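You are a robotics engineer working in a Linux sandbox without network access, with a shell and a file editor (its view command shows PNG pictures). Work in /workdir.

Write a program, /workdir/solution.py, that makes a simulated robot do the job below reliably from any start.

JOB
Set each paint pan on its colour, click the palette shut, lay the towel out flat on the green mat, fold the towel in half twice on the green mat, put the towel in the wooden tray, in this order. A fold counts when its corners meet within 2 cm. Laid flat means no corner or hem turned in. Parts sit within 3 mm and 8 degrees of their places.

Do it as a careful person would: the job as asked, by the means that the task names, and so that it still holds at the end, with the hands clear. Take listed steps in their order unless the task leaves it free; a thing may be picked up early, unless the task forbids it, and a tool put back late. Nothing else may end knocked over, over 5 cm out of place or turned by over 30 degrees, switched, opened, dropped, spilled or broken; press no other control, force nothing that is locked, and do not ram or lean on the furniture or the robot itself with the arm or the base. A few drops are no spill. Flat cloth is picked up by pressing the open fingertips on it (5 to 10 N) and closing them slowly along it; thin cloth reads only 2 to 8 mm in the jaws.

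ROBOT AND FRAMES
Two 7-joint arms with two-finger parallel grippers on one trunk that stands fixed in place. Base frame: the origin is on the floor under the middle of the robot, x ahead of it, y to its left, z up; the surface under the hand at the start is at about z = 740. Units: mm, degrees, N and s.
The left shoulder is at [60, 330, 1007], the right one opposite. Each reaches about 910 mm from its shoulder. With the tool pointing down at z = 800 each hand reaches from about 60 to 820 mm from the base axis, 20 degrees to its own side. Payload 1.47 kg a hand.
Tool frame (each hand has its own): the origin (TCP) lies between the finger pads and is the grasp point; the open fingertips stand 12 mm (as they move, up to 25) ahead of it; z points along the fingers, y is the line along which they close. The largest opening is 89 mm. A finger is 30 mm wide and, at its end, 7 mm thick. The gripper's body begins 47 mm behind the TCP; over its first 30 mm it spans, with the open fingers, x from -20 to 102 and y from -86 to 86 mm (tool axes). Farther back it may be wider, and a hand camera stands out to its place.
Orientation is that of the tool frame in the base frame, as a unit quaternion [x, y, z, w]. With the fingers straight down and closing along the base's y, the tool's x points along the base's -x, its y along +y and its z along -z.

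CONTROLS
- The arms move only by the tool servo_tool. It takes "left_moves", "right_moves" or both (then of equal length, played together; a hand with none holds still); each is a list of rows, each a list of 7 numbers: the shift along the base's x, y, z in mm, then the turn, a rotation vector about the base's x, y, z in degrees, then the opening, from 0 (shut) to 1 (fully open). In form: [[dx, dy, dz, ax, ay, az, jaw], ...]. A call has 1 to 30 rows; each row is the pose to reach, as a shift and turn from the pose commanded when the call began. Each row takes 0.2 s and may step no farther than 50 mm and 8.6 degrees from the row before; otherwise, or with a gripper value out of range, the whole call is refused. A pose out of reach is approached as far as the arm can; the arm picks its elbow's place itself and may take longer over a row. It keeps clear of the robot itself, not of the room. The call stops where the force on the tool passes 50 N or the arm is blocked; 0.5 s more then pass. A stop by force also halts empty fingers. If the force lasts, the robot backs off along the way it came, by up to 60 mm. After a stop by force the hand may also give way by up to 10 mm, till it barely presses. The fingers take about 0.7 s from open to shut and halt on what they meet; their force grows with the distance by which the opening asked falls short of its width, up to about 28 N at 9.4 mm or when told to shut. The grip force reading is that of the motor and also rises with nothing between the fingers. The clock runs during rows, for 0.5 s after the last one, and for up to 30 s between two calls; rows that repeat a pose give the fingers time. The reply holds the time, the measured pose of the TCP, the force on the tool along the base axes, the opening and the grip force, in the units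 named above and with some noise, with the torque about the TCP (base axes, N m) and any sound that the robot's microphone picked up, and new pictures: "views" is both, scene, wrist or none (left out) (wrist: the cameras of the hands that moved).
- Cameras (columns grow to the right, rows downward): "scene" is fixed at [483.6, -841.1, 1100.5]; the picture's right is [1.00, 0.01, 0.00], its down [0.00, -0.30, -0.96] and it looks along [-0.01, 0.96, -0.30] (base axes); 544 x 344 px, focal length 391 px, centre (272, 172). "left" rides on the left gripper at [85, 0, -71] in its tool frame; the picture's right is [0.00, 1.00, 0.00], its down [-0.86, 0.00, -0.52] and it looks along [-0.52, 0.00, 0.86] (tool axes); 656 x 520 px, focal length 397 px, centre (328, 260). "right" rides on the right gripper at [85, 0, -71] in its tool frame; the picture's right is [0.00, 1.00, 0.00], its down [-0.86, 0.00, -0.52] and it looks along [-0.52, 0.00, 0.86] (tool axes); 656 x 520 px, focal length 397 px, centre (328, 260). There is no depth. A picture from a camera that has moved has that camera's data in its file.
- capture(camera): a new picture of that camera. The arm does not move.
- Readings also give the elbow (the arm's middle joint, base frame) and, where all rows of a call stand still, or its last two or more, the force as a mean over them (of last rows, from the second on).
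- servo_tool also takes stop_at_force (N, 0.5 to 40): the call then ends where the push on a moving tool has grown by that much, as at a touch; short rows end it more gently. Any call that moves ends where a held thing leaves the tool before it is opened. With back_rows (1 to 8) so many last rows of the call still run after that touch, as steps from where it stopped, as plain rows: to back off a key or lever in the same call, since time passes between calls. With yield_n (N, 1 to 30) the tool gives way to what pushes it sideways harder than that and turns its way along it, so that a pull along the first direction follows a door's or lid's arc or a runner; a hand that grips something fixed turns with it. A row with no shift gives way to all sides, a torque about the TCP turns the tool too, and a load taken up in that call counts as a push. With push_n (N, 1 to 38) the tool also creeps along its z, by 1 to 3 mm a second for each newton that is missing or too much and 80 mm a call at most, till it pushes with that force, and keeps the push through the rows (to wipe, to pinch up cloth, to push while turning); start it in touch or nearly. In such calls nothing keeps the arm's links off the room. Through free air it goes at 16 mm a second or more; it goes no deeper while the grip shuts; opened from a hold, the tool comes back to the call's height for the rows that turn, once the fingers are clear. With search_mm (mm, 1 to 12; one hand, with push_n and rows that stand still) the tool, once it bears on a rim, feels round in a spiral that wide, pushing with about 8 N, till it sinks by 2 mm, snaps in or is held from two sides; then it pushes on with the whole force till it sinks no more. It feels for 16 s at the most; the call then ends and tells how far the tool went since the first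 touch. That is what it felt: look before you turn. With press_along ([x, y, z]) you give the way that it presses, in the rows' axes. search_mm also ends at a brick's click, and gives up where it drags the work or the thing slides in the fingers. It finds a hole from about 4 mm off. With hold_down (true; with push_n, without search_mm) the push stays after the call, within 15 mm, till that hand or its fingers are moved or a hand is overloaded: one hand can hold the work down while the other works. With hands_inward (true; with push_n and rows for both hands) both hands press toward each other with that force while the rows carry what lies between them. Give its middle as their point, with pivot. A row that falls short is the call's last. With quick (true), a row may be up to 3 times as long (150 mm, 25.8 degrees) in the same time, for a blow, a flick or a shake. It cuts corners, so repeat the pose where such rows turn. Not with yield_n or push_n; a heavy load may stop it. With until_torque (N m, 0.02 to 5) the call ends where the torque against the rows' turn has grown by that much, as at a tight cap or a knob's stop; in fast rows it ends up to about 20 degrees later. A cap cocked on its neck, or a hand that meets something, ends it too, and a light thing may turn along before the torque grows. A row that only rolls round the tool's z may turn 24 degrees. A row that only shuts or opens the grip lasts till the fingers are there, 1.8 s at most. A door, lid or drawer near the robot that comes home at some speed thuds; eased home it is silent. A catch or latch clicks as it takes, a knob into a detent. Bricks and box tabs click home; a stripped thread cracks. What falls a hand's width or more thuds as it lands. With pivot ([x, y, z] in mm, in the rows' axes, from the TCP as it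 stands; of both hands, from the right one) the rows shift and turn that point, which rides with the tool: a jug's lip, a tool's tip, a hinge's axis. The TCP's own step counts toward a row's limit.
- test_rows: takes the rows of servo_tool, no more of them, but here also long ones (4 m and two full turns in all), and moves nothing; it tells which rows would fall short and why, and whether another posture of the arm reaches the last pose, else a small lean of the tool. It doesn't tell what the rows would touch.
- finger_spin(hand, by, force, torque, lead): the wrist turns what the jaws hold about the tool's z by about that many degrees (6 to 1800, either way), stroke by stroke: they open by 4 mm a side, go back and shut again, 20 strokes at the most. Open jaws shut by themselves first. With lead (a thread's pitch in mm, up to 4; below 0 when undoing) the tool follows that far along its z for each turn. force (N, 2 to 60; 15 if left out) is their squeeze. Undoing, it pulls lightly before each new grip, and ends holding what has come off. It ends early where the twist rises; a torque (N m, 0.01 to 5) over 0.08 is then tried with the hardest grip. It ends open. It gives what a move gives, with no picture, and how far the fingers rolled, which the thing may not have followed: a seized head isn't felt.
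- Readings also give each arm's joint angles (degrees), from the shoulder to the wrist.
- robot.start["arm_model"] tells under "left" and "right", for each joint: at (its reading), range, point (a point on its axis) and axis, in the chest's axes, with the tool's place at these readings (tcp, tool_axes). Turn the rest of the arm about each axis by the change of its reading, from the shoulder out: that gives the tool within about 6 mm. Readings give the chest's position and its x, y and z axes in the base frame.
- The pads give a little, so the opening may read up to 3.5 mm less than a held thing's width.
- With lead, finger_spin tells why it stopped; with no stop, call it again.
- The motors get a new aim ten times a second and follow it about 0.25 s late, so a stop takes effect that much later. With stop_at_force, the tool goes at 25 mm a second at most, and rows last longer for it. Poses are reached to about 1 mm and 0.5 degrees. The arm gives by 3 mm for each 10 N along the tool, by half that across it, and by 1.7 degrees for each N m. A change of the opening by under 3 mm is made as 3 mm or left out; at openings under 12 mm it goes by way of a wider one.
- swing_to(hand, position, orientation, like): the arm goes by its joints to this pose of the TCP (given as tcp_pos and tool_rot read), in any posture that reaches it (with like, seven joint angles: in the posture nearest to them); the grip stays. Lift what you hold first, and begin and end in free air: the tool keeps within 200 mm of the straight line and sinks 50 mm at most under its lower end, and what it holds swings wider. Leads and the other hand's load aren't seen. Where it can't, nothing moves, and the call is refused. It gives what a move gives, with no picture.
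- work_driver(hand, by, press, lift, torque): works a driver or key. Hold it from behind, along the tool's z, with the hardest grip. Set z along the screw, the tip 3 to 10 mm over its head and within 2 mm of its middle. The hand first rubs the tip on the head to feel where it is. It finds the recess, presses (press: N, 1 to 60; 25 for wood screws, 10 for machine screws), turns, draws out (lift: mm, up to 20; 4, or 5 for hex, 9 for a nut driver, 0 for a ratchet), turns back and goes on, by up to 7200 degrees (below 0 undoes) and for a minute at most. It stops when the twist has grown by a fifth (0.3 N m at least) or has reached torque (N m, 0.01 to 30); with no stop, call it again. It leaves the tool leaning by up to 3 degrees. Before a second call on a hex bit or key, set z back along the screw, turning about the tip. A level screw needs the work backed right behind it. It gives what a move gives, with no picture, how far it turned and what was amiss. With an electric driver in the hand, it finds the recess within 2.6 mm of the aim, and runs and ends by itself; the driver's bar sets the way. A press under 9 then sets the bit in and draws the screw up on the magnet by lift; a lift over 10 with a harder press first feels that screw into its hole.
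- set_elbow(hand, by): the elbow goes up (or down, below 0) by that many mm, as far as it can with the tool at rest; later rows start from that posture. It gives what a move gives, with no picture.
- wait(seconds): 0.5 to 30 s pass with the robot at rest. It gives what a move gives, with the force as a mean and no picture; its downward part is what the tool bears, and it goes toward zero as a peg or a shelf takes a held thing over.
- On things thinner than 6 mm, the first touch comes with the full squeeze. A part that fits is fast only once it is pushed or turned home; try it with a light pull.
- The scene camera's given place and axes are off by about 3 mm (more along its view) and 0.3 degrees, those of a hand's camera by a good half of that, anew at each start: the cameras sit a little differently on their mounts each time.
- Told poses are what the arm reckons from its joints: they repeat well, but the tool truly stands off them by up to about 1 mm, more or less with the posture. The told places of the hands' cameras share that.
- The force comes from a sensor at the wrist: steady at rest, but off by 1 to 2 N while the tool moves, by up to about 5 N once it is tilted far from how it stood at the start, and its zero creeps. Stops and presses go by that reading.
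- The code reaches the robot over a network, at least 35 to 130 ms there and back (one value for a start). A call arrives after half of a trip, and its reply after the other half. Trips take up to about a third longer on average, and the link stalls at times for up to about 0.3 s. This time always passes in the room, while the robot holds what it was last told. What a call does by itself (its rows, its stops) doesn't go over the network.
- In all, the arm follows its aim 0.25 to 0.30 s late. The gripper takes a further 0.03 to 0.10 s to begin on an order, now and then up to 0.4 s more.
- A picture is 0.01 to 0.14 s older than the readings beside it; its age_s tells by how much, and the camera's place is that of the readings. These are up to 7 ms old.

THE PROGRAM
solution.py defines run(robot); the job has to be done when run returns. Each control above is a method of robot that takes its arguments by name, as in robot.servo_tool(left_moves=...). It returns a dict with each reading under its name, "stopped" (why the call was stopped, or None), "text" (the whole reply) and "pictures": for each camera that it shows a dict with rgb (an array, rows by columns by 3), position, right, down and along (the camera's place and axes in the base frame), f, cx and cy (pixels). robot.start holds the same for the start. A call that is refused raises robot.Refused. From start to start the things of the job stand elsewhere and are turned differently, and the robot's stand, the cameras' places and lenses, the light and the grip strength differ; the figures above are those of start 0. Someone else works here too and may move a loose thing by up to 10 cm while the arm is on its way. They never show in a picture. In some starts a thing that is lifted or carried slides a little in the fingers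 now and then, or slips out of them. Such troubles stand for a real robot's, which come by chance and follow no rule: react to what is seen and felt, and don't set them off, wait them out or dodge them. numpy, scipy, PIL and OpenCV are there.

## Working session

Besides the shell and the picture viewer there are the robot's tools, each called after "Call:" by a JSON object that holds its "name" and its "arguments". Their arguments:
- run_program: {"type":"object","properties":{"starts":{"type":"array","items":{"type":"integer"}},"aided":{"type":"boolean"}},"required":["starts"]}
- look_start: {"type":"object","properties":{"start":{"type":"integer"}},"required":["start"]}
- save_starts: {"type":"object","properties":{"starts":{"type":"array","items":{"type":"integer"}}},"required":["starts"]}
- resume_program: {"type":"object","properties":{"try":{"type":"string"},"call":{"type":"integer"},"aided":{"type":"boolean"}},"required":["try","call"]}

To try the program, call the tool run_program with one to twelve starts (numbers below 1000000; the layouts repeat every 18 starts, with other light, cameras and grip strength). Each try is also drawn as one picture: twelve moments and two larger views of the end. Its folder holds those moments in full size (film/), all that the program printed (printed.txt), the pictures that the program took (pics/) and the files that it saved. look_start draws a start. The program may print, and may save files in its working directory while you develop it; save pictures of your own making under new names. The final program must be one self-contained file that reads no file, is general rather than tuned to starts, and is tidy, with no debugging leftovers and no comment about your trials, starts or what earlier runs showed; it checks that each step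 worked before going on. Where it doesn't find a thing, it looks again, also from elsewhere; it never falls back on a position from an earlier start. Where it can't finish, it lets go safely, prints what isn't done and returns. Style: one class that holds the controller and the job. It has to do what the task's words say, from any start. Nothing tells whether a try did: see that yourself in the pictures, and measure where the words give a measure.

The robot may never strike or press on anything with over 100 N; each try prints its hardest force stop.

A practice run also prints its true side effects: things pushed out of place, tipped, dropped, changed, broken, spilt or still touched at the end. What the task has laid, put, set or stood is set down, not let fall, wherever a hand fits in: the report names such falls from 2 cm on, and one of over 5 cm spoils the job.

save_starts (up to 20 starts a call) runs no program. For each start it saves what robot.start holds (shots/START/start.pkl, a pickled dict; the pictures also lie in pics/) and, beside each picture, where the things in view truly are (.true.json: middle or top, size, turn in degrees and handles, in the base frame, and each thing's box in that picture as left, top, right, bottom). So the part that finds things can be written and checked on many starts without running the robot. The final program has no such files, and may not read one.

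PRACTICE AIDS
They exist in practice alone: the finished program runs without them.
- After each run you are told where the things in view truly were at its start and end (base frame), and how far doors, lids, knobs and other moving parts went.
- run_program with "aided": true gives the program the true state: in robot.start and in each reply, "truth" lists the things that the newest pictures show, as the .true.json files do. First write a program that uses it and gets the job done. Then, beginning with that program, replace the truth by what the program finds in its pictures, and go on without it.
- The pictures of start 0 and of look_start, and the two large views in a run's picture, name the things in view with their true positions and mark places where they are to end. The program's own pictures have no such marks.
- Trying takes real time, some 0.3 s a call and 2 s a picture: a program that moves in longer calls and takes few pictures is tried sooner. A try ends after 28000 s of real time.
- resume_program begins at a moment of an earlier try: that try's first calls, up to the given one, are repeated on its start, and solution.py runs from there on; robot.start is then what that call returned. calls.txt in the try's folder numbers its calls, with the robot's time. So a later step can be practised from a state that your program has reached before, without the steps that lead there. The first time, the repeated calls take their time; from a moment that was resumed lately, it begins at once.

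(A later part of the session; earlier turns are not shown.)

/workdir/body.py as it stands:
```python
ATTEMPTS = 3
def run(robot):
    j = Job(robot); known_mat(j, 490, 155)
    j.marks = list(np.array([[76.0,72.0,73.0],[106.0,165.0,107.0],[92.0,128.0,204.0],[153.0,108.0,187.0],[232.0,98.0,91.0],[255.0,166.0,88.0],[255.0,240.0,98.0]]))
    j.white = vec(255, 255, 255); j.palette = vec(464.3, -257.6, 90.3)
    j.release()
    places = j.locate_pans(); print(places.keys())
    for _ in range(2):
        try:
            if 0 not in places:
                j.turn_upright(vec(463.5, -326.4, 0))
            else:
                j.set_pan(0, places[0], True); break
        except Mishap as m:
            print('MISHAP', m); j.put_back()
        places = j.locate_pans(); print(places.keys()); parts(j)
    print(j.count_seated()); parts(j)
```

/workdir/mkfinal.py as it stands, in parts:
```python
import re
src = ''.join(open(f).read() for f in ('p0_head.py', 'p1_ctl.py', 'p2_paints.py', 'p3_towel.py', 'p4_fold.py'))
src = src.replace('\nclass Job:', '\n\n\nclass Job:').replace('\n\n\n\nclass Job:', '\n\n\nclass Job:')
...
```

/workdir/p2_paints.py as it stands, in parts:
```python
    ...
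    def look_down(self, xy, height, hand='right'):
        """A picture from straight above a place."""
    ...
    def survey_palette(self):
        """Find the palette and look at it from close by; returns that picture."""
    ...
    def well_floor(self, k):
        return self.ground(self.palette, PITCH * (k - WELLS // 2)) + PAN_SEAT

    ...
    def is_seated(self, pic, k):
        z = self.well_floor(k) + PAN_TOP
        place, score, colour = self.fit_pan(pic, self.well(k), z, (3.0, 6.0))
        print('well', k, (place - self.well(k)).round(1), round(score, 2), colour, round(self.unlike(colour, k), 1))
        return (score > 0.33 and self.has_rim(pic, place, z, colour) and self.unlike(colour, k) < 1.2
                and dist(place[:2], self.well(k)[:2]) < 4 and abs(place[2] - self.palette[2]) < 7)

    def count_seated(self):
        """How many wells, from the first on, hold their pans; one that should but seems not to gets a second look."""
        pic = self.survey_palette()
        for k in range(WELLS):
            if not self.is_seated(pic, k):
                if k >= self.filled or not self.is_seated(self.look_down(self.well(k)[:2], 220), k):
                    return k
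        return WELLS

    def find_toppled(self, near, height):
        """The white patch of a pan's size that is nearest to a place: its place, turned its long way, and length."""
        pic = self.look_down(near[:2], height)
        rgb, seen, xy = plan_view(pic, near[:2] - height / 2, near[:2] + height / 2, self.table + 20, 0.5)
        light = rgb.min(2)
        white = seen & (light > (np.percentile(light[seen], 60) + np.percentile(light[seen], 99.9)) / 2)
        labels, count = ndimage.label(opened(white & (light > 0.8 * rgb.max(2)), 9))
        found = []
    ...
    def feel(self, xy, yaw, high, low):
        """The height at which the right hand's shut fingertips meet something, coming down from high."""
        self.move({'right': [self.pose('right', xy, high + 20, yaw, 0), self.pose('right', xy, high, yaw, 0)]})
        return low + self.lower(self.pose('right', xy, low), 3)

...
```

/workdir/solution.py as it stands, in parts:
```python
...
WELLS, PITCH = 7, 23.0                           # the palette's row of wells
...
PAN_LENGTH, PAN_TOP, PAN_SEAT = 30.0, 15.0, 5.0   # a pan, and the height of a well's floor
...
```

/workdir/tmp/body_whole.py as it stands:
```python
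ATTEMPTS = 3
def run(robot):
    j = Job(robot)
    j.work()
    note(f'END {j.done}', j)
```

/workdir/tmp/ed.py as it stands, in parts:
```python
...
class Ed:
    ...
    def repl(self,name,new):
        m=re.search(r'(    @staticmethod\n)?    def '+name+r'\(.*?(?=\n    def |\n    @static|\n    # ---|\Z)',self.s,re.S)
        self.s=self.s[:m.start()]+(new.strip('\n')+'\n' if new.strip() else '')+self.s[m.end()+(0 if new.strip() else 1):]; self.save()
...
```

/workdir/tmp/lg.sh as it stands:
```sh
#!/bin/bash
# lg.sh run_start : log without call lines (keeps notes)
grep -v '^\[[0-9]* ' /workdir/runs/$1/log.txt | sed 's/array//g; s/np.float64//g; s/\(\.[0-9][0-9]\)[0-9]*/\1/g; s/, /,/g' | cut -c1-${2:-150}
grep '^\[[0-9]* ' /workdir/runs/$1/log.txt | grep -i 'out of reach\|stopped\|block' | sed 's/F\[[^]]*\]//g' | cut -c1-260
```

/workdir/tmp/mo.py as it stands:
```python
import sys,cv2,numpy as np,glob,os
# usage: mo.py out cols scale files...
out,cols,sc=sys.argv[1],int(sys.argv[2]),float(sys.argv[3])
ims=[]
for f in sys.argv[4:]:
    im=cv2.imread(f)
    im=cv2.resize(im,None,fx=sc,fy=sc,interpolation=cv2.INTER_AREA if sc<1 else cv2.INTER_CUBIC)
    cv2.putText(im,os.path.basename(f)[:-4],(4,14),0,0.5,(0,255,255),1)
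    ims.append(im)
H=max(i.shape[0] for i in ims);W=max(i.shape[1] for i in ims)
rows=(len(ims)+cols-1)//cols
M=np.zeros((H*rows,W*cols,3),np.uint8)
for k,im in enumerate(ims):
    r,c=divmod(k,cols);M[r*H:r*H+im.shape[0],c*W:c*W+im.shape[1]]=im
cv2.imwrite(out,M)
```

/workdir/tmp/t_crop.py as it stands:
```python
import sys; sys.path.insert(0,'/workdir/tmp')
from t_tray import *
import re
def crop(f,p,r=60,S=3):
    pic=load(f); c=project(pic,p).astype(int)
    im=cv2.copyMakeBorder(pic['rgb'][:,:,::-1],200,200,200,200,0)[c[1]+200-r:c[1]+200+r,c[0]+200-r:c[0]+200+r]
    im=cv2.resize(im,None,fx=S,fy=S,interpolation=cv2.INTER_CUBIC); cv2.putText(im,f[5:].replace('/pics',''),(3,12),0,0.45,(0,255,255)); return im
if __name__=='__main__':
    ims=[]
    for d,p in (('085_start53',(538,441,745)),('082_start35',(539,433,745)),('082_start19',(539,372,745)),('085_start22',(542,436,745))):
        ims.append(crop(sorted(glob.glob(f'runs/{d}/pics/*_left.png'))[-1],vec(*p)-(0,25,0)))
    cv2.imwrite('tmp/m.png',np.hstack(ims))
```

Call:
{"name": "resume_program", "arguments": {"try": "050_start8", "call": 14, "aided": true}}

```text
start 8: the program ran to its end; ended at 172 s after 74 calls; force stops 0; side effects: none; picture: runs/089_start8/film.png
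truly, at the start (base frame, mm): pocket palette middle [465.0, -260.0, 745.0], turned -90.0 degrees; paint pan middle [522.0, -208.0, 747.0], turned -89.0 degrees; paint pan middle [529.0, -255.0, 747.0], turned 24.0 degrees; paint pan middle [636.0, -307.0, 747.0], turned -73.0 degrees; paint pan middle [706.0, -352.0, 747.0], turned 116.0 degrees; paint pan middle [577.0, -216.0, 747.0], turned 101.0 degrees; paint pan middle [600.0, -167.0, 747.0], turned -162.0 degrees; paint pan middle [585.0, -324.0, 747.0], turned -102.0 degrees; palette lid middle [568.0, -400.0, 750.0], turned 0.0 degrees; towel middle [759.0, -222.0, 757.0], its own corners [[765.0, -195.0, 741.0], [840.0, -308.0, 742.0], [755.0, -219.0, 781.0], [662.0, -131.0, 743.0]], 26% lying open; green mat top [490.0, 155.0, 742.0], turned 90.0 degrees; cloth tray top [318.0, -300.0, 745.0], turned -90.0 degrees; wooden tray middle [318.0, -300.0, 752.0], turned -90.0 degrees
truly, at the end (base frame, mm): pocket palette middle [464.0, -258.0, 745.0], turned -90.0 degrees; paint pan middle [522.0, -208.0, 747.0], turned -89.0 degrees; paint pan middle [529.0, -255.0, 747.0], turned 24.0 degrees; paint pan middle [463.0, -327.0, 752.0], turned 90.0 degrees; paint pan middle [706.0, -352.0, 747.0], turned 116.0 degrees; paint pan middle [577.0, -216.0, 747.0], turned 101.0 degrees; paint pan middle [600.0, -167.0, 747.0], turned -162.0 degrees; paint pan middle [585.0, -324.0, 747.0], turned -102.0 degrees; palette lid middle [568.0, -400.0, 750.0], turned 0.0 degrees; towel middle [759.0, -222.0, 757.0], its own corners [[765.0, -195.0, 741.0], [840.0, -308.0, 742.0], [755.0, -219.0, 781.0], [662.0, -131.0, 743.0]], 26% lying open; green mat top [490.0, 155.0, 742.0], turned 90.0 degrees; cloth tray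 top [318.0, -300.0, 745.0], turned -90.0 degrees; wooden tray middle [318.0, -300.0, 752.0], turned -90.0 degrees
```

```bash
cd /workdir && tmp/lg.sh 089_start8 160 | grep -v 'TRUE paint pan \[\(522\|529\|706\|577\|600\|585\)\|TRUE pal' | head -60
```

```text
    TOWEL [[765,-195,741],[840,-308,742],[755,-219,781],[662,-131,743]] 0.26 794.0 [121,129,136,134,48,251]
    TOWEL [[765,-195,741],[840,-308,742],[755,-219,781],[662,-131,743]] 0.26 794.0 [121,129,136,134,48,251]
    TOWEL [[765,-195,741],[840,-308,742],[755,-219,781],[662,-131,743]] 0.26 794.0 [121,129,136,134,48,251]
    TOWEL [[765,-195,741],[840,-308,742],[755,-219,781],[662,-131,743]] 0.26 794.0 [121,129,136,134,48,251]
    TOWEL [[765,-195,741],[840,-308,742],[755,-219,781],[662,-131,743]] 0.26 794.0 [121,129,136,134,48,251]
    TOWEL [[765,-195,741],[840,-308,742],[755,-219,781],[662,-131,743]] 0.26 794.0 [121,129,136,134,48,251]
dict_keys([2,3,4,5,6,1])
    TOWEL [[765,-195,741],[840,-308,742],[755,-219,781],[662,-131,743]] 0.26 794.0 [121,129,136,134,48,251]
toppled [(([ 462.75     ,-326.64, 180.       ]),21.5)]
    TOWEL [[765,-195,741],[840,-308,742],[755,-219,781],[662,-131,743]] 0.26 794.0 [121,129,136,134,48,251]
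toppled [(([ 462.50,-326.24,   5.19 ]),22.86)]
    TOWEL [[765,-195,741],[840,-308,742],[755,-219,781],[662,-131,743]] 0.26 794.0 [121,129,136,134,48,251]
toppled [(([422.86,-53.76,104.42]),30.24)]
    TOWEL [[765,-195,741],[840,-308,742],[755,-219,781],[662,-131,743]] 0.26 794.0 [121,129,136,134,48,251]
toppled [(([422.27,-53.52,104.74 ]),29.57)]
    TOWEL [[765,-195,741],[840,-308,742],[755,-219,781],[662,-131,743]] 0.26 794.0 [121,129,136,134,48,251]
toppled [(([409.08,-56.15, 15.25]),30.60)]
    TOWEL [[765,-195,741],[840,-308,742],[755,-219,781],[662,-131,743]] 0.26 794.0 [121,129,136,134,48,251]
toppled [(([407.86,-57.00, 15.94]),30.21)]
    TOWEL [[765,-195,741],[840,-308,742],[755,-219,781],[662,-131,743]] 0.26 794.0 [121,129,136,134,48,251]
toppled []
    TOWEL [[765,-195,741],[840,-308,742],[755,-219,781],[662,-131,743]] 0.26 794.0 [121,129,136,134,48,251]
    TOWEL [[765,-195,741],[840,-308,742],[755,-219,781],[662,-131,743]] 0.26 794.0 [121,129,136,134,48,251]
    TOWEL [[765,-195,741],[840,-308,742],[755,-219,781],[662,-131,743]] 0.26 794.0 [121,129,136,134,48,251]
    TOWEL [[765,-195,741],[840,-308,742],[755,-219,781],[662,-131,743]] 0.26 794.0 [121,129,136,134,48,251]
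[-0.3 -0.4 -0.4 -0.3 -0.3 -0.3 -0. ] 7
[-0.3 -0.4 -0.4 -0.3 -0.3 -0.3 -0. ] 7
dict_keys([0,1,2,3,4,5,6])
   TRUE pocket palette [464.0,-258.0,745.0] -90.0 0 [740.0,751.0]
   TRUE paint pan [414.0,-56.0,749.0] 15.0 0 [742.0,757.0]
    TOWEL [[765,-195,741],[840,-308,742],[755,-219,781],[662,-131,743]] 0.26 794.0 [121,129,136,134,48,251]
near 0 [414.3 -54.6  15.7] 0.59 [73. 70. 72.]
    TOWEL [[765,-195,741],[840,-308,742],[755,-219,781],[662,-131,743]] 0.26 794.0 [121,129,136,134,48,251]
held [ 463.1 -325.3   91. ] 0.69 palette [ 463.2 -256.8   90. ] 0.72 [ 0.7  0.4 -0.1  0.   0. ] [2.7 1.1 0.5 0.  0. ]
seat [0. 0.] 5.6
seat [1.2 0. ] 4.7
seat [-1.2  0. ] 5.8
seat [0.  1.2] 5.8
seat [ 0.  -1.2] 5.6
seat [1.2 1.2] -0.2
    TOWEL [[765,-195,741],[840,-308,742],[755,-219,781],[662,-131,743]] 0.26 794.0 [121,129,136,134,48,251]
palette [ 465.  -257.    89.8] 0.71
well 0 [-0.9  0.5  0.5] 0.53 [55. 52. 54.] 0.1
well 1 [-2.4  1.4  0.2] 0.36 [ 89. 136.  90.] 0.0
well 2 [-0.2  1.9  0.1] 0.25 [ 76. 106. 170.] 0.0
2
   TRUE pocket palette [464.0,-258.0,745.0] -90.0 0 [740.0,751.0]
   TRUE paint pan [463.0,-327.0,752.0] 90.0 0 [745.0,760.0]
[11 servo t=55.5 +2.3 real 3] r 463.4 -325.3 799 5.3 -0.3 -0 0  g17 q[30,6,-29,142,5,32,-8] stopped in row 9 (right hand): the force on the tool changed by as muc
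[17 servo t=67.1 +1.7 real 3] r 398.3 -61.7 773.2 15.3 62.9 17.3 19.2  g22 q[125,76,-52,160,20,-47,78] stopped in row 5 (right hand): the force on the tool changed by as muc
[24 servo t=84.0 +3.5 real 5] r 423.2 -53.2 781.1 104.5 0.3 0.2 0  g19 q[23,16,13,131,-7,32,-62] stopped in row 15 (right hand): the force on the tool changed by as mu
[36 servo t=107.0 +3.4 real 3] r 408.6 -57.4 785.1 16.1 0 0 0  g18 q[54,13,-15,134,6,32,17] stopped in row 14 (right hand): the force on the tool changed by as mu
[54 servo t=142.9 +2.9 real 2] r 415.7 -56 781.2 15.2 -0.3 -0 0  g17 q[42,14,-4,132,2,32,20] stopped in row 11 (right hand): the force on the tool changed by as mu
[61 servo t=153.1 +1.3 real 2] r 463.9 -328.8 783.1 89.8 -0 -0.2 30.1  g22 q[12,8,-12,142,3,29,-92] stopped in row 4 (right hand): the force on the tool changed by as muc
[63 servo t=155.7 +1.3 real 2] r 463.3 -327.3 782.2 89.4 0.1 0.4 30.1  g23 q[12,8,-12,143,4,29,-92] stopped in row 4 (right hand): the force on the tool changed by as muc
[65 servo t=158.2 +1.3 real 2] r 464.7 -330 783.3 89.4 -0 -0.2 30.1  g23 q[12,8,-12,142,3,29,-91] stopped in row 4 (right hand): the force on the tool changed by as muc
[67 servo t=160.7 +1.3 real 1] r 462.7 -329.1 783.3 89.4 -0 -0.2 30.1  g23 q[12,7,-12,142,3,29,-91] stopped in row 3 (right hand): the force on the tool changed by as muc
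[69 servo t=163.2 +1.3 real 2] r 465.8 -328 783.1 89.4 -0 -0.2 30.1  g23 q[12,8,-11,142,3,29,-91] stopped in row 4 (right hand): the force on the tool changed by as muc
[71 servo t=166.0 +1.6 real 3] r 463.1 -327.6 777.3 89.4 0.2 0.4 30.1  g23 q[12,8,-11,143,4,28,-92] stopped in row 4 (right hand): the force on the tool changed by as muc
```

```bash
cd /workdir && python3 - <<'E'
import sys; sys.path.insert(0,'tmp')
from ed import Ed
e=Ed('p2_paints.py')
e.repl('count_seated','''    def count_seated(self):
        """How many wells, from the first on, hold their pans.

        One that should but seems not to gets a second look; one that should not but seems to is felt.
        """
        pic = self.survey_palette()
        for k in range(WELLS):
            well, top, seated = self.well(k), self.well_floor(k) + PAN_TOP, self.is_seated(pic, k)
            if k < self.filled:
                seated = seated or self.is_seated(self.look_down(well[:2], 220), k)
            else:
                seated = seated and abs(self.feel(well[:2], well[2] - 90, top + 15, top - 6) - top) < 3
            if not seated:
                return k
        return WELLS
''')
E
cp tmp/body_whole.py body.py; sed -i 's/ATTEMPTS = 3/ATTEMPTS = 4/' body.py; ./mk.sh; grep -n -A22 'def count_seated' solution.py | tail -12; mkdir -p tmp/v9 && cp p*.py tmp/v9/
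```

```text
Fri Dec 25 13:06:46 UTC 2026
570-                seated = seated and abs(self.feel(well[:2], well[2] - 90, top + 15, top - 6) - top) < 3
571-            if not seated:
572-                return k
573-        return WELLS
574-
575-    def find_toppled(self, near, height):
576-        """The white patch of a pan's size that is nearest to a place: its place, turned its long way, and length."""
577-        pic = self.look_down(near[:2], height)
578-        rgb, seen, xy = plan_view(pic, near[:2] - height / 2, near[:2] + height / 2, self.table + 20, 0.5)
579-        light = rgb.min(2)
580-        white = seen & (light > (np.percentile(light[seen], 60) + np.percentile(light[seen], 99.9)) / 2)
581-        labels, count = ndimage.label(opened(white & (light > 0.8 * rgb.max(2)), 9))
```

Call:
{"name": "run_program", "arguments": {"starts": [106,117,103,104,107,114], "aided": true}}

```text
start 106: the program ran to its end; ended at 380 s after 186 calls; force stops 0; side effects: none; picture: runs/090_start106/film.png
truly, at the start (base frame, mm): pocket palette middle [461.0, -192.0, 745.0], turned -88.0 degrees; paint pan middle [552.0, -199.0, 747.0], turned -153.0 degrees; paint pan middle [580.0, -117.0, 747.0], turned -40.0 degrees; paint pan middle [722.0, -397.0, 747.0], turned 93.0 degrees; paint pan middle [647.0, -419.0, 747.0], turned -114.0 degrees; paint pan middle [549.0, -263.0, 747.0], turned -59.0 degrees; paint pan middle [514.0, -417.0, 747.0], turned -165.0 degrees; paint pan middle [605.0, -165.0, 747.0], turned 72.0 degrees; palette lid middle [537.0, -342.0, 750.0], turned -2.0 degrees; towel middle [774.0, -226.0, 757.0], its own corners [[791.0, -170.0, 746.0], [833.0, -316.0, 741.0], [748.0, -306.0, 747.0], [696.0, -107.0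, 741.0]], 28% lying open; green mat top [490.0, 205.0, 742.0], turned 90.0 degrees; cloth tray top [318.0, -250.0, 745.0], turned -90.0 degrees; wooden tray middle [318.0, -250.0, 752.0], turned -90.0 degrees
truly, at the end (base frame, mm): pocket palette middle [463.0, -190.0, 745.0], turned -88.0 degrees; palette lid middle [463.0, -190.0, 755.0], turned 92.0 degrees; towel middle [317.0, -247.0, 749.0], its own corners [[247.0, -155.0, 751.0], [244.0, -156.0, 748.0], [243.0, -156.0, 746.0], [248.0, -154.0, 753.0]], 26% lying open; green mat top [490.0, 205.0, 742.0], turned 90.0 degrees; cloth tray top [318.0, -250.0, 745.0], turned -90.0 degrees; wooden tray middle [318.0, -250.0, 752.0], turned -90.0 degrees; folded t-shirt middle [509.0, 662.0, 771.0], turned -89.0 degrees; fabric stamp middle [242.0, 565.0, 766.0], turned -76.0 degrees; stamp holder middle [325.0, 665.0, 750.0], turned -90.0 degrees; folded t-shirt middle [518.0, 667.0, 750.0], turned -91.0 degrees; fabric stamp middle [242.0, 630.0, 766.0], turned -83.0 degrees; fabric stamp middle [242.0, 695.0, 766.0], turned -87.0 degrees
104 TIP [453. 247. 754.] L 403 tw 0 [223, 153, 165, 285, 85, 374]
106 BITE left 1.6 [223, 153, 165, 285, 85, 374]
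113 TRI right top right [(168, 10, 107, 301)] [212, 207, 247, 224, 42, 384]
128 TIP [428. 165. 774.] L 456 tw 0 [109, 234, 390, 246, 172, 470]
130 BITE right 2.0 [109, 234, 390, 246, 172, 470]
138 TRI right top right [(211, 7, 94, 366)] [292, 213, 374, 330, 162, 487]
156 HEM 330.89 [289, 213, 374, 306, 171, 482]
159 sides [365. 262. 394. 232.] 19 [228, 221, 376, 397, 445, 449]
162 sides [387. 286. 395. 297.] 4 [282, 295, 381, 396, 478, 490]
162 FLAT [282, 295, 381, 396, 478, 490]
178 FOLDED [2, 3, 4, 9, 7, 6]
182 CREASE 4.9 28.6 [2, 3, 4, 9, 7, 6]
186 END 4 [2, 2, 4, 9, 6, 7]

start 117: the program ran to its end; ended at 385 s after 183 calls; force stops 0; side effects: none; picture: runs/090_start117/film.png
truly, at the start (base frame, mm): pocket palette middle [465.0, -210.0, 745.0], turned -90.0 degrees; paint pan middle [532.0, -112.0, 747.0], turned -57.0 degrees; paint pan middle [636.0, -240.0, 747.0], turned -93.0 degrees; paint pan middle [441.0, -409.0, 747.0], turned 96.0 degrees; paint pan middle [547.0, -268.0, 747.0], turned 108.0 degrees; paint pan middle [701.0, -304.0, 747.0], turned 119.0 degrees; paint pan middle [537.0, -196.0, 747.0], turned 89.0 degrees; paint pan middle [612.0, -152.0, 747.0], turned -101.0 degrees; palette lid middle [535.0, -360.0, 750.0], turned 0.0 degrees; towel middle [780.0, -256.0, 757.0], its own corners [[777.0, -229.0, 743.0], [839.0, -364.0, 746.0], [762.0, -291.0, 763.0], [701.0, -154.0, 742.0]], 26% lying open; green mat top [490.0, 205.0, 742.0], turned 90.0 degrees; cloth tray top [318.0, -250.0, 745.0], turned -90.0 degrees; wooden tray middle [318.0, -250.0, 752.0], turned -90.0 degrees
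truly, at the end (base frame, mm): pocket palette middle [465.0, -209.0, 745.0], turned -90.0 degrees; palette lid middle [465.0, -209.0, 755.0], turned 90.0 degrees; towel middle [314.0, -245.0, 749.0], its own corners [[247.0, -152.0, 750.0], [238.0, -153.0, 748.0], [238.0, -155.0, 746.0], [244.0, -153.0, 752.0]], 26% lying open; green mat top [490.0, 205.0, 742.0], turned 90.0 degrees; cloth tray top [318.0, -250.0, 745.0], turned -90.0 degrees; wooden tray middle [318.0, -250.0, 752.0], turned -90.0 degrees; folded t-shirt middle [509.0, 662.0, 771.0], turned -89.0 degrees; fabric stamp middle [242.0, 565.0, 766.0], turned -76.0 degrees; stamp holder middle [325.0, 665.0, 750.0], turned -90.0 degrees; folded t-shirt middle [518.0, 667.0, 750.0], turned -91.0 degrees; fabric stamp middle [242.0, 630.0, 766.0], turned -83.0 degrees
110 TIP [454. 211. 774.] L 414 tw 0 [207, 113, 215, 293, 113, 383]
112 BITE left 2.0 [207, 113, 215, 293, 113, 383]
119 TRI right top right [(176, -8, 100, 250), (199, 6, 103, 340)] [273, 258, 315, 316, 72, 409]
125 TIP [397. 132. 766.] L 473 tw 0 [146, 264, 382, 253, 133, 479]
127 BITE right 2.0 [146, 264, 382, 253, 133, 479]
135 TRI right top right [(168, -3, 96, 250), (205, 9, 99, 376)] [294, 257, 384, 356, 136, 481]
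153 HEM 333.305 [282, 256, 375, 313, 119, 477]
156 sides [386. 277. 396. 238.] 28 [253, 244, 367, 396, 448, 462]
159 sides [394. 292. 398. 296.] 6 [289, 295, 384, 391, 478, 493]
159 FLAT [289, 295, 384, 391, 478, 493]
175 FOLDED [7, 4, 8, 12, 9, 9]
179 CREASE 4.8 28.7 [7, 4, 8, 12, 9, 9]
183 END 4 [4, 3, 9, 9, 10, 7]

start 103: the program ran to its end; ended at 624 s after 276 calls; force stops 0; side effects: none; picture: runs/090_start103/film.png
truly, at the start (base frame, mm): pocket palette middle [465.0, -110.0, 745.0], turned -90.0 degrees; paint pan middle [530.0, -30.0, 747.0], turned -96.0 degrees; paint pan middle [603.0, -103.0, 747.0], turned 164.0 degrees; paint pan middle [526.0, -153.0, 747.0], turned 85.0 degrees; paint pan middle [582.0, -8.0, 747.0], turned 73.0 degrees; paint pan middle [521.0, -69.0, 747.0], turned -98.0 degrees; paint pan middle [608.0, -315.0, 747.0], turned 97.0 degrees; paint pan middle [604.0, -187.0, 747.0], turned 117.0 degrees; palette lid middle [535.0, -260.0, 750.0], turned 0.0 degrees; towel middle [775.0, -70.0, 762.0], its own corners [[762.0, -50.0, 741.0], [829.0, -160.0, 741.0], [794.0, -102.0, 799.0], [695.0, 64.0, 743.0]], 25% lying open; green mat top [490.0, 305.0, 742.0], turned 90.0 degrees; cloth tray top [318.0, -150.0, 745.0], turned -90.0 degrees; wooden tray middle [318.0, -150.0, 752.0], turned -90.0 degrees
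truly, at the end (base frame, mm): pocket palette middle [467.0, -109.0, 745.0], turned -90.0 degrees; palette lid middle [467.0, -109.0, 756.0], turned 90.0 degrees; towel middle [312.0, -145.0, 748.0], its own corners [[239.0, -57.0, 748.0], [241.0, -50.0, 748.0], [240.0, -53.0, 754.0], [240.0, -52.0, 746.0]], 26% lying open; green mat top [490.0, 305.0, 742.0], turned 90.0 degrees; cloth tray top [318.0, -150.0, 745.0], turned -90.0 degrees; wooden tray middle [318.0, -150.0, 752.0], turned -90.0 degrees; folded t-shirt middle [509.0, 762.0, 771.0], turned -89.0 degrees; fabric stamp middle [242.0, 665.0, 766.0], turned -76.0 degrees; stamp holder middle [325.0, 765.0, 750.0], turned -90.0 degrees; folded t-shirt middle [518.0, 767.0, 750.0], turned -91.0 degrees; fabric stamp middle [242.0, 730.0, 766.0], turned -83.0 degrees; fabric stamp middle [242.0, 795.0, 766.0], turned -87.0 degrees; fabric stamp middle [242.0, 860.0, 766.0], turned -99.0 degrees
107 TIP [584. 327. 759.] L 435 tw 0 [210, 153, 211, 324, 123, 413]
109 BITE left 1.5 [210, 153, 211, 324, 123, 413]
116 TRI right top right [(219, 5, 94, 357), (196, -8, 95, 261)] [265, 271, 366, 335, 112, 469]
125 TIP [469. 143. 764.] L 466 tw 0 [196, 292, 371, 196, 124, 476]
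127 BITE right 1.1 [196, 292, 371, 196, 124, 476]
136 TRI right top right [(186, -3, 91, 261), (201, 8, 95, 362)] [292, 268, 370, 362, 120, 475]
149 HEM 345.995 [295, 267, 380, 329, 115, 479]
153 sides [389. 271. 393. 262.] 21 [267, 280, 371, 396, 464, 478]
156 sides [392. 290. 396. 292.] 6 [289, 294, 385, 394, 481, 492]
156 FLAT [289, 294, 385, 394, 481, 492]
172 MISHAP the folds are not even [16, 3, 72, 55, 70, 57]
185 TIP [550. 162. 776.] L 448 tw 0 [189, 145, 251, 340, 164, 426]
187 BITE right 1.5 [189, 145, 251, 340, 164, 426]
193 TRI left top right [(217, 4, 94, 281)] [229, 288, 336, 373, 144, 479]
202 TIP [490. 264. 765.] L 483 tw 0 [136, 287, 371, 216, 121, 486]
204 BITE left 1.1 [136, 287, 371, 216, 121, 486]
214 TRI right top left [(201, -7, 101, 264), (189, -2, 102, 343)] [267, 285, 379, 345, 116, 478]
224 TIP [416. 236. 767.] L 471 tw 0 [290, 158, 235, 377, 125, 494]
226 BITE right 1.9 [290, 158, 235, 377, 125, 494]
235 TRI left top left [(186, -6, 100, 337), (121, 11, 103, 181)] [296, 189, 346, 366, 162, 461]
246 HEM 323.585 [293, 194, 360, 340, 166, 457]
249 sides [367. 208. 403. 289.] 16 [277, 230, 338, 396, 455, 434]
252 sides [386. 292. 396. 291.] 4 [296, 295, 384, 394, 482, 495]
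252 FLAT [296, 295, 384, 394, 482, 495]
268 FOLDED [6, 5, 9, 5, 8, 3]
272 CREASE 4.9 27.6 [6, 5, 9, 5, 8, 3]
276 END 4 [5, 7, 7, 8, 7, 3]

start 104: the program ran to its end; ended at 375 s after 175 calls; force stops 0; side effects: none; picture: runs/090_start104/film.png
truly, at the start (base frame, mm): pocket palette middle [518.0, -254.0, 745.0], turned -90.0 degrees; paint pan middle [538.0, -436.0, 747.0], turned -94.0 degrees; paint pan middle [679.0, -160.0, 747.0], turned -93.0 degrees; paint pan middle [651.0, -273.0, 747.0], turned 43.0 degrees; paint pan middle [595.0, -305.0, 747.0], turned -64.0 degrees; paint pan middle [597.0, -244.0, 747.0], turned -77.0 degrees; paint pan middle [629.0, -179.0, 747.0], turned -51.0 degrees; paint pan middle [640.0, -360.0, 747.0], turned 148.0 degrees; palette lid middle [676.0, -438.0, 750.0], turned -176.0 degrees; towel middle [804.0, -269.0, 758.0], its own corners [[811.0, -218.0, 754.0], [871.0, -366.0, 741.0], [807.0, -297.0, 772.0], [712.0, -158.0, 741.0]], 26% lying open; green mat top [540.0, 155.0, 742.0], turned 90.0 degrees; cloth tray top [368.0, -300.0, 745.0], turned -90.0 degrees; wooden tray middle [368.0, -300.0, 752.0], turned -90.0 degrees
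truly, at the end (base frame, mm): pocket palette middle [520.0, -253.0, 745.0], turned -90.0 degrees; palette lid middle [520.0, -253.0, 756.0], turned -90.0 degrees; towel middle [365.0, -294.0, 750.0], its own corners [[312.0, -195.0, 757.0], [298.0, -197.0, 746.0], [324.0, -201.0, 746.0], [318.0, -194.0, 760.0]], 25% lying open; green mat top [540.0, 155.0, 742.0], turned 90.0 degrees; cloth tray top [368.0, -300.0, 745.0], turned -90.0 degrees; fabric stamp middle [292.0, 515.0, 766.0], turned -76.0 degrees; wooden tray middle [368.0, -300.0, 752.0], turned -90.0 degrees; stamp holder middle [375.0, 615.0, 750.0], turned -90.0 degrees; fabric stamp middle [292.0, 580.0, 766.0], turned -83.0 degrees; folded t-shirt middle [559.0, 612.0, 771.0], turned -89.0 degrees; fabric stamp middle [292.0, 645.0, 766.0], turned -87.0 degrees; folded t-shirt middle [568.0, 617.0, 750.0], turned -91.0 degrees; fabric stamp middle [292.0, 710.0, 766.0], turned -99.0 degrees
103 TIP [525. 151. 766.] L 424 tw 0 [216, 149, 215, 332, 123, 417]
105 BITE left 1.7 [216, 149, 215, 332, 123, 417]
112 TRI right top right [(189, 13, 98, 351)] [281, 135, 322, 263, 234, 397]
119 TIP [462. 148. 767.] L 477 tw 0 [114, 238, 384, 252, 173, 475]
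121 BITE right 2.0 [114, 238, 384, 252, 173, 475]
130 TRI right top right [(203, 11, 97, 379)] [295, 213, 381, 334, 168, 486]
144 HEM 355.685 [296, 213, 384, 304, 181, 481]
147 sides [381. 233. 401. 243.] 9 [194, 237, 370, 396, 413, 462]
150 sides [391. 295. 401. 294.] 4 [294, 296, 385, 396, 484, 494]
150 FLAT [294, 296, 385, 396, 484, 494]
166 FOLDED [15, 28, 13, 17, 19, 27]
170 CREASE 5.0 28.0 [15, 28, 13, 17, 19, 27]
175 END 4 [7, 26, 18, 17, 17, 25]

start 107: the program ran to its end; ended at 380 s after 179 calls; force stops 0; side effects: none; picture: runs/090_start107/film.png
truly, at the start (base frame, mm): pocket palette middle [465.0, -10.0, 745.0], turned -90.0 degrees; paint pan middle [554.0, 90.0, 747.0], turned 70.0 degrees; paint pan middle [619.0, 84.0, 747.0], turned -86.0 degrees; paint pan middle [592.0, -210.0, 747.0], turned -66.0 degrees; paint pan middle [634.0, -32.0, 747.0], turned 32.0 degrees; paint pan middle [531.0, 22.0, 747.0], turned 47.0 degrees; paint pan middle [610.0, 27.0, 747.0], turned -96.0 degrees; paint pan middle [581.0, -71.0, 747.0], turned -79.0 degrees; palette lid middle [562.0, -145.0, 750.0], turned 2.0 degrees; towel middle [758.0, 4.0, 759.0], its own corners [[744.0, 10.0, 741.0], [821.0, -92.0, 742.0], [775.0, -37.0, 787.0], [681.0, 113.0, 743.0]], 26% lying open; green mat top [490.0, 405.0, 742.0], turned 90.0 degrees; cloth tray top [318.0, -50.0, 745.0], turned -90.0 degrees; wooden tray middle [318.0, -50.0, 752.0], turned -90.0 degrees
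truly, at the end (base frame, mm): pocket palette middle [467.0, -10.0, 745.0], turned -90.0 degrees; palette lid middle [468.0, -9.0, 756.0], turned 90.0 degrees; towel middle [308.0, -44.0, 749.0], its own corners [[235.0, 49.0, 749.0], [236.0, 49.0, 747.0], [235.0, 49.0, 746.0], [234.0, 43.0, 750.0]], 26% lying open; green mat top [490.0, 405.0, 742.0], turned 90.0 degrees; cloth tray top [318.0, -50.0, 745.0], turned -90.0 degrees; wooden tray middle [318.0, -50.0, 752.0], turned -90.0 degrees; folded t-shirt middle [509.0, 862.0, 771.0], turned -89.0 degrees; fabric stamp middle [242.0, 765.0, 766.0], turned -76.0 degrees; stamp holder middle [325.0, 865.0, 750.0], turned -90.0 degrees; folded t-shirt middle [518.0, 867.0, 750.0], turned -91.0 degrees; fabric stamp middle [242.0, 830.0, 766.0], turned -83.0 degrees; fabric stamp middle [242.0, 895.0, 766.0], turned -87.0 degrees
110 TIP [543. 317. 774.] L 442 tw 0 [236, 108, 176, 299, 85, 399]
112 BITE left 2.0 [236, 108, 176, 299, 85, 399]
118 TRI right top right [(227, 1, 95, 361), (215, -3, 96, 294)] [267, 293, 359, 320, 81, 459]
137 HEM 347.81 [284, 290, 369, 317, 83, 468]
140 sides [395. 273. 396. 297.] 17 [242, 290, 380, 375, 465, 457]
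143 sides [392. 292. 402. 296.] 19 [270, 294, 383, 380, 482, 467]
146 sides [392. 294. 399. 298.] 13 [288, 296, 386, 388, 485, 485]
149 sides [393. 294. 402. 298.] 14 [286, 296, 388, 389, 489, 482]
152 sides [395. 297. 399. 298.] 11 [289, 296, 392, 389, 490, 485]
154 sides [396. 296. 400. 299.] 9 [289, 296, 392, 393, 490, 489]
154 FLAT [289, 296, 392, 393, 490, 489]
170 FOLDED [4, 2, 3, 5, 3, 6]
174 CREASE 5.0 27.2 [4, 2, 3, 5, 3, 6]
179 END 4 [6, 1, 2, 7, 3, 7]

start 114: the program ran to its end; ended at 361 s after 171 calls; force stops 0; side effects: none; picture: runs/090_start114/film.png
truly, at the start (base frame, mm): pocket palette middle [519.0, -203.0, 745.0], turned -94.0 degrees; paint pan middle [681.0, -112.0, 747.0], turned -98.0 degrees; paint pan middle [676.0, -174.0, 747.0], turned -177.0 degrees; paint pan middle [582.0, -236.0, 747.0], turned -87.0 degrees; paint pan middle [595.0, -278.0, 747.0], turned -79.0 degrees; paint pan middle [698.0, -385.0, 747.0], turned 176.0 degrees; paint pan middle [659.0, -255.0, 747.0], turned -102.0 degrees; paint pan middle [587.0, -129.0, 747.0], turned 77.0 degrees; palette lid middle [576.0, -362.0, 750.0], turned -6.0 degrees; towel middle [833.0, -211.0, 757.0], its own corners [[824.0, -201.0, 741.0], [899.0, -305.0, 741.0], [858.0, -235.0, 783.0], [747.0, -96.0, 741.0]], 25% lying open; green mat top [540.0, 205.0, 742.0], turned 90.0 degrees; cloth tray top [368.0, -250.0, 745.0], turned -90.0 degrees; wooden tray middle [368.0, -250.0, 752.0], turned -90.0 degrees
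truly, at the end (base frame, mm): pocket palette middle [521.0, -204.0, 745.0], turned -94.0 degrees; palette lid middle [521.0, -204.0, 755.0], turned 86.0 degrees; towel middle [368.0, -245.0, 749.0], its own corners [[294.0, -152.0, 757.0], [298.0, -152.0, 746.0], [300.0, -156.0, 748.0], [310.0, -156.0, 748.0]], 26% lying open; green mat top [540.0, 205.0, 742.0], turned 90.0 degrees; cloth tray top [368.0, -250.0, 745.0], turned -90.0 degrees; wooden tray middle [368.0, -250.0, 752.0], turned -90.0 degrees; fabric stamp middle [292.0, 565.0, 766.0], turned -76.0 degrees; fabric stamp middle [292.0, 630.0, 766.0], turned -83.0 degrees; stamp holder middle [375.0, 665.0, 750.0], turned -90.0 degrees; folded t-shirt middle [560.0, 662.0, 771.0], turned -89.0 degrees; folded t-shirt middle [568.0, 667.0, 750.0], turned -91.0 degrees
101 TIP [608. 214. 778.] L 443 tw 0 [210, 144, 216, 329, 125, 418]
103 BITE left 1.2 [210, 144, 216, 329, 125, 418]
109 TRI right top left [(200, -6, 94, 264)] [233, 275, 215, 312, 142, 431]
117 TIP [440. 212. 773.] L 469 tw 0 [180, 292, 359, 216, 126, 470]
119 BITE right 2.0 [180, 292, 359, 216, 126, 470]
128 TRI left top left [(198, -9, 93, 366), (128, 17, 114, 209)] [208, 298, 354, 364, 160, 468]
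140 HEM 335.045 [207, 295, 325, 363, 158, 464]
144 sides [388. 223. 400. 289.] 18 [218, 271, 396, 372, 460, 447]
147 sides [390. 294. 401. 295.] 6 [286, 291, 398, 376, 484, 481]
147 FLAT [286, 291, 398, 376, 484, 481]
163 FOLDED [20, 5, 9, 10, 13, 13]
167 CREASE 5.2 28.0 [20, 5, 9, 10, 13, 13]
171 END 4 [19, 5, 12, 10, 12, 13]
```

```bash
cd /workdir; cat tmp/t_c3.py; for s in 103 104 114 106; do echo == $s; tmp/lg.sh 090_start$s 170 | awk '/NOTE.*FLAT/{f=1} f{print} /FOLDED|not even/{f=0}' | head -14; ls runs/090_start$s | grep '^v' | tr '\n' ' '; done
```

```text
import sys; sys.path.insert(0,'/workdir/tmp')
from t_crop import *
ims=[]
for d in sorted(glob.glob(f'runs/{sys.argv[1]}_start*')):
    L=open(d+'/log.txt').read(); v=re.findall(r'far corner \[ *([\d.]+) +([\d.]+)',L)
    if v: ims.append(crop(sorted(glob.glob(f'{d}/pics/*_left.png'))[-1],vec(*map(float,v[-1]),745)-(0,110,0),135,1.6))
cv2.imwrite('tmp/m.png',np.hstack(ims))
== 103
NOTE 156 FLAT [289,294,385,394,481,492]
PINCH 46 [('left',2.7),('right',2.3)]
    TOWEL [[404,292,932],[539,420,745],[537,420,743],[374,269,930]] 0.28 947.0 [38,3,264,290,264,290]
far corner [478.00 424.        ] 223.71 58.60
    TOWEL [[467,423,743],[539,420,745],[537,420,743],[482,419,746]] 0.3 770.0 [16,3,72,55,70,57]
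packet 46.09 216.70 198.87 34968
NOTE 172 MISHAP the folds are not even [16,3,72,55,70,57]
NOTE 252 FLAT [296,295,384,394,482,495]
PINCH 46 [('left',2.7),('right',2.7)]
    TOWEL [[531,417,744],[388,286,934],[381,281,933],[536,420,743]] 0.31 946.0 [6,9,271,282,277,276]
far corner [534.00 417.        ] 258.36 14.05
    TOWEL [[530,417,744],[538,420,744],[535,421,748],[535,420,743]] 0.26 762.0 [6,5,9,5,8,3]
packet 45.83 204.34 152.12 30127
NOTE 268 FOLDED [6,5,9,5,8,3]
v01_95.png v07_116.png v14_136.png v15_139.png v16_152.png v17_156.png v18_168.png v19_172.png v20_175.png v21_176.png v25_193.png v31_214.png v39_235.png v40_238.png v41_249.png v42_252.png v43_264.png v44_268.png v45_269.png v46_276.png v47_276.png == 104
NOTE 150 FLAT [294,296,385,396,484,494]
PINCH 46 [('left',2.3),('right',3.3)]
    TOWEL [[385,201,927],[535,344,743],[551,324,743],[398,176,913]] 0.3 944.0 [31,26,277,272,277,275]
far corner [538.00 342.00] 259.78 9.81
    TOWEL [[545,341,750],[536,347,743],[553,325,743],[559,337,753]] 0.25 767.0 [15,28,13,17,19,27]
packet 48.01 208.34 154.90 30092
NOTE 166 FOLDED [15,28,13,17,19,27]
v01_93.png v05_112.png v10_130.png v11_133.png v12_147.png v13_150.png v14_162.png v15_166.png v16_167.png v17_175.png v18_175.png == 114
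NOTE 147 FLAT [286,291,398,376,484,481]
PINCH 46 [('left',2.8),('right',2.8)]
    TOWEL [[385,215,933],[537,350,747],[536,345,749],[405,213,927]] 0.31 945.0 [21,5,276,257,271,262]
far corner [538. 353.] 267.55 17.58
    TOWEL [[538,358,748],[537,350,743],[536,345,745],[544,339,745]] 0.26 771.0 [20,5,9,10,13,13]
packet 47.30 208.29 154.87 30599
NOTE 163 FOLDED [20,5,9,10,13,13]
v01_91.png v05_109.png v11_128.png v12_131.png v13_143.png v14_147.png v15_159.png v16_163.png v17_164.png v18_171.png v19_171.png == 106
NOTE 162 FLAT [282,295,381,396,478,490]
PINCH 46 [('left',2.9),('right',2.9)]
    TOWEL [[397,216,930],[538,353,745],[536,352,743],[380,197,932]] 0.31 944.0 [26,3,270,290,270,290]
far corner [537. 354.] 267.55 19.00
    TOWEL [[540,354,748],[537,353,745],[535,352,743],[540,356,749]] 0.26 763.0 [2,3,4,9,7,6]
packet 46.80 203.66 154.29 30561
NOTE 178 FOLDED [2,3,4,9,7,6]
v01_90.png v09_113.png v22_138.png v23_141.png v24_147.png v25_159.png v26_162.png v27_174.png v28_178.png v29_179.png v30_186.png v31_186.png 
```

```bash
cd /workdir && R=runs/090_start; python3 tmp/mo.py tmp/m.png 3 0.8 ${R}103/v17_156.png ${R}103/v18_168.png ${R}103/v19_172.png ${R}104/v13_150.png ${R}104/v14_162.png ${R}104/v15_166.png ${R}114/v14_147.png ${R}114/v15_159.png ${R}114/v16_163.png; awk '/NOTE.*FLAT/{f=1} f{print} /FOLDED|not even/{f=0}' ${R}104/log.txt | grep '^\[' | sed 's/q\[[^]]*\]//g; s/ real [0-9]*//' | cut -c1-200
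```

```text
[151 servo t=299.5 +4.4] l 567.8 396.9 767.5 91.1 0.1 -0.1 45.9 F[-0.1,0.3,4.0] g1  r 577.2 33.9 767.1 91.5 0.1 0.1 46.5 F[-1.2,-0.6,3.5] g0 
[152 servo t=301.7 +2.2] l 568.9 397 768.6 91.5 0.4 -0.1 4 F[-0.3,1.1,7.3] g4  r 577.8 34.5 769 91.6 0.6 0.4 3.3 F[0.1,0.8,6.0] g9 
[153 servo t=303.1 +1.4] l 567.2 396.1 794.7 91 -0.2 -0.1 2.3 F[0.2,-0.1,0.4] g28  r 576.4 33.2 794.7 91.6 0.2 0.2 3.3 F[-0.2,-0.2,0.5] g9 
[154 servo t=307.3 +4.2] l 570.5 428.5 918.5 45.1 -18.1 17.7 2.3 F[0.0,-0.2,0.4] g27  r 311 169.9 919.3 45.2 -17.6 17.8 3.3 F[0.4,-0.5,1.8] g9 
[155 servo t=310.4 +3.1] l 686.4 312.8 773.4 45 -17.1 17.2 2.3 F[0.4,0.1,0.4] g28  r 429.3 52.5 772.4 45.2 -21.2 21.2 3.3 F[0.6,-0.5,2.5] g9 
[156 servo t=312.6 +2.2] l 686.1 312.7 843.5 44.9 -16.1 17.3 22.4 F[0.1,0.6,0.0] g0 
[157 servo t=316.6 +4.0] l 591.3 406.5 819.9 89.8 -0.1 0.1 12.5 F[0.2,0.4,0.7] g0 
[158 servo t=322.6 +6.0] l 324.9 43.8 852.6 -0.3 40.9 40.9 50.5 F[0.3,0.7,0.9] g0  r 452.1 67.9 858.8 36.9 -43.6 21.3 3.3 F[0.8,-1.4,3.0] g9 
[159 servo t=324.6 +2.0] l 331.1 48.9 831.7 -0.3 40.9 40.9 50.5 F[0.2,0.9,0.8] g0 
[160 servo t=327.3 +2.7] l 369.7 87.5 798.3 -0.1 40.8 41.1 3.3 F[0.3,0.7,1.0] g28 
[161 servo t=330.5 +3.2] r 460.4 -48.9 955.8 0.1 0.1 0 15.8 F[-0.2,-0.1,0.6] g0 
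[162 servo t=334.1 +3.6] l 424.2 172.8 944.5 -45.2 3.7 3.5 3.3 F[0.3,0.6,0.6] g28 
[163 servo t=338.0 +3.9] l 572.7 304.4 774.9 -44.9 -29.5 -29.6 3.3 F[0.1,-0.1,1.0] g28 
[164 servo t=341.0 +3.0] l 568.3 285.4 857.2 -45 0.3 0.1 13.2 F[0.4,-0.4,0.3] g0 
[165 servo t=347.7 +6.7] l 537.6 328.3 822 44.9 0.1 0 13.2 F[0.2,-0.1,-0.1] g0 
[166 servo t=349.9 +2.2] l 397.1 218.1 1129.8 -0.2 27.5 0.3 88.4 F[-0.2,0.0,0.1] g0  r 419.8 -343.6 1065.8 0.2 -0 0.3 28.7 F[-0.2,-0.1,0.1] g0 
```

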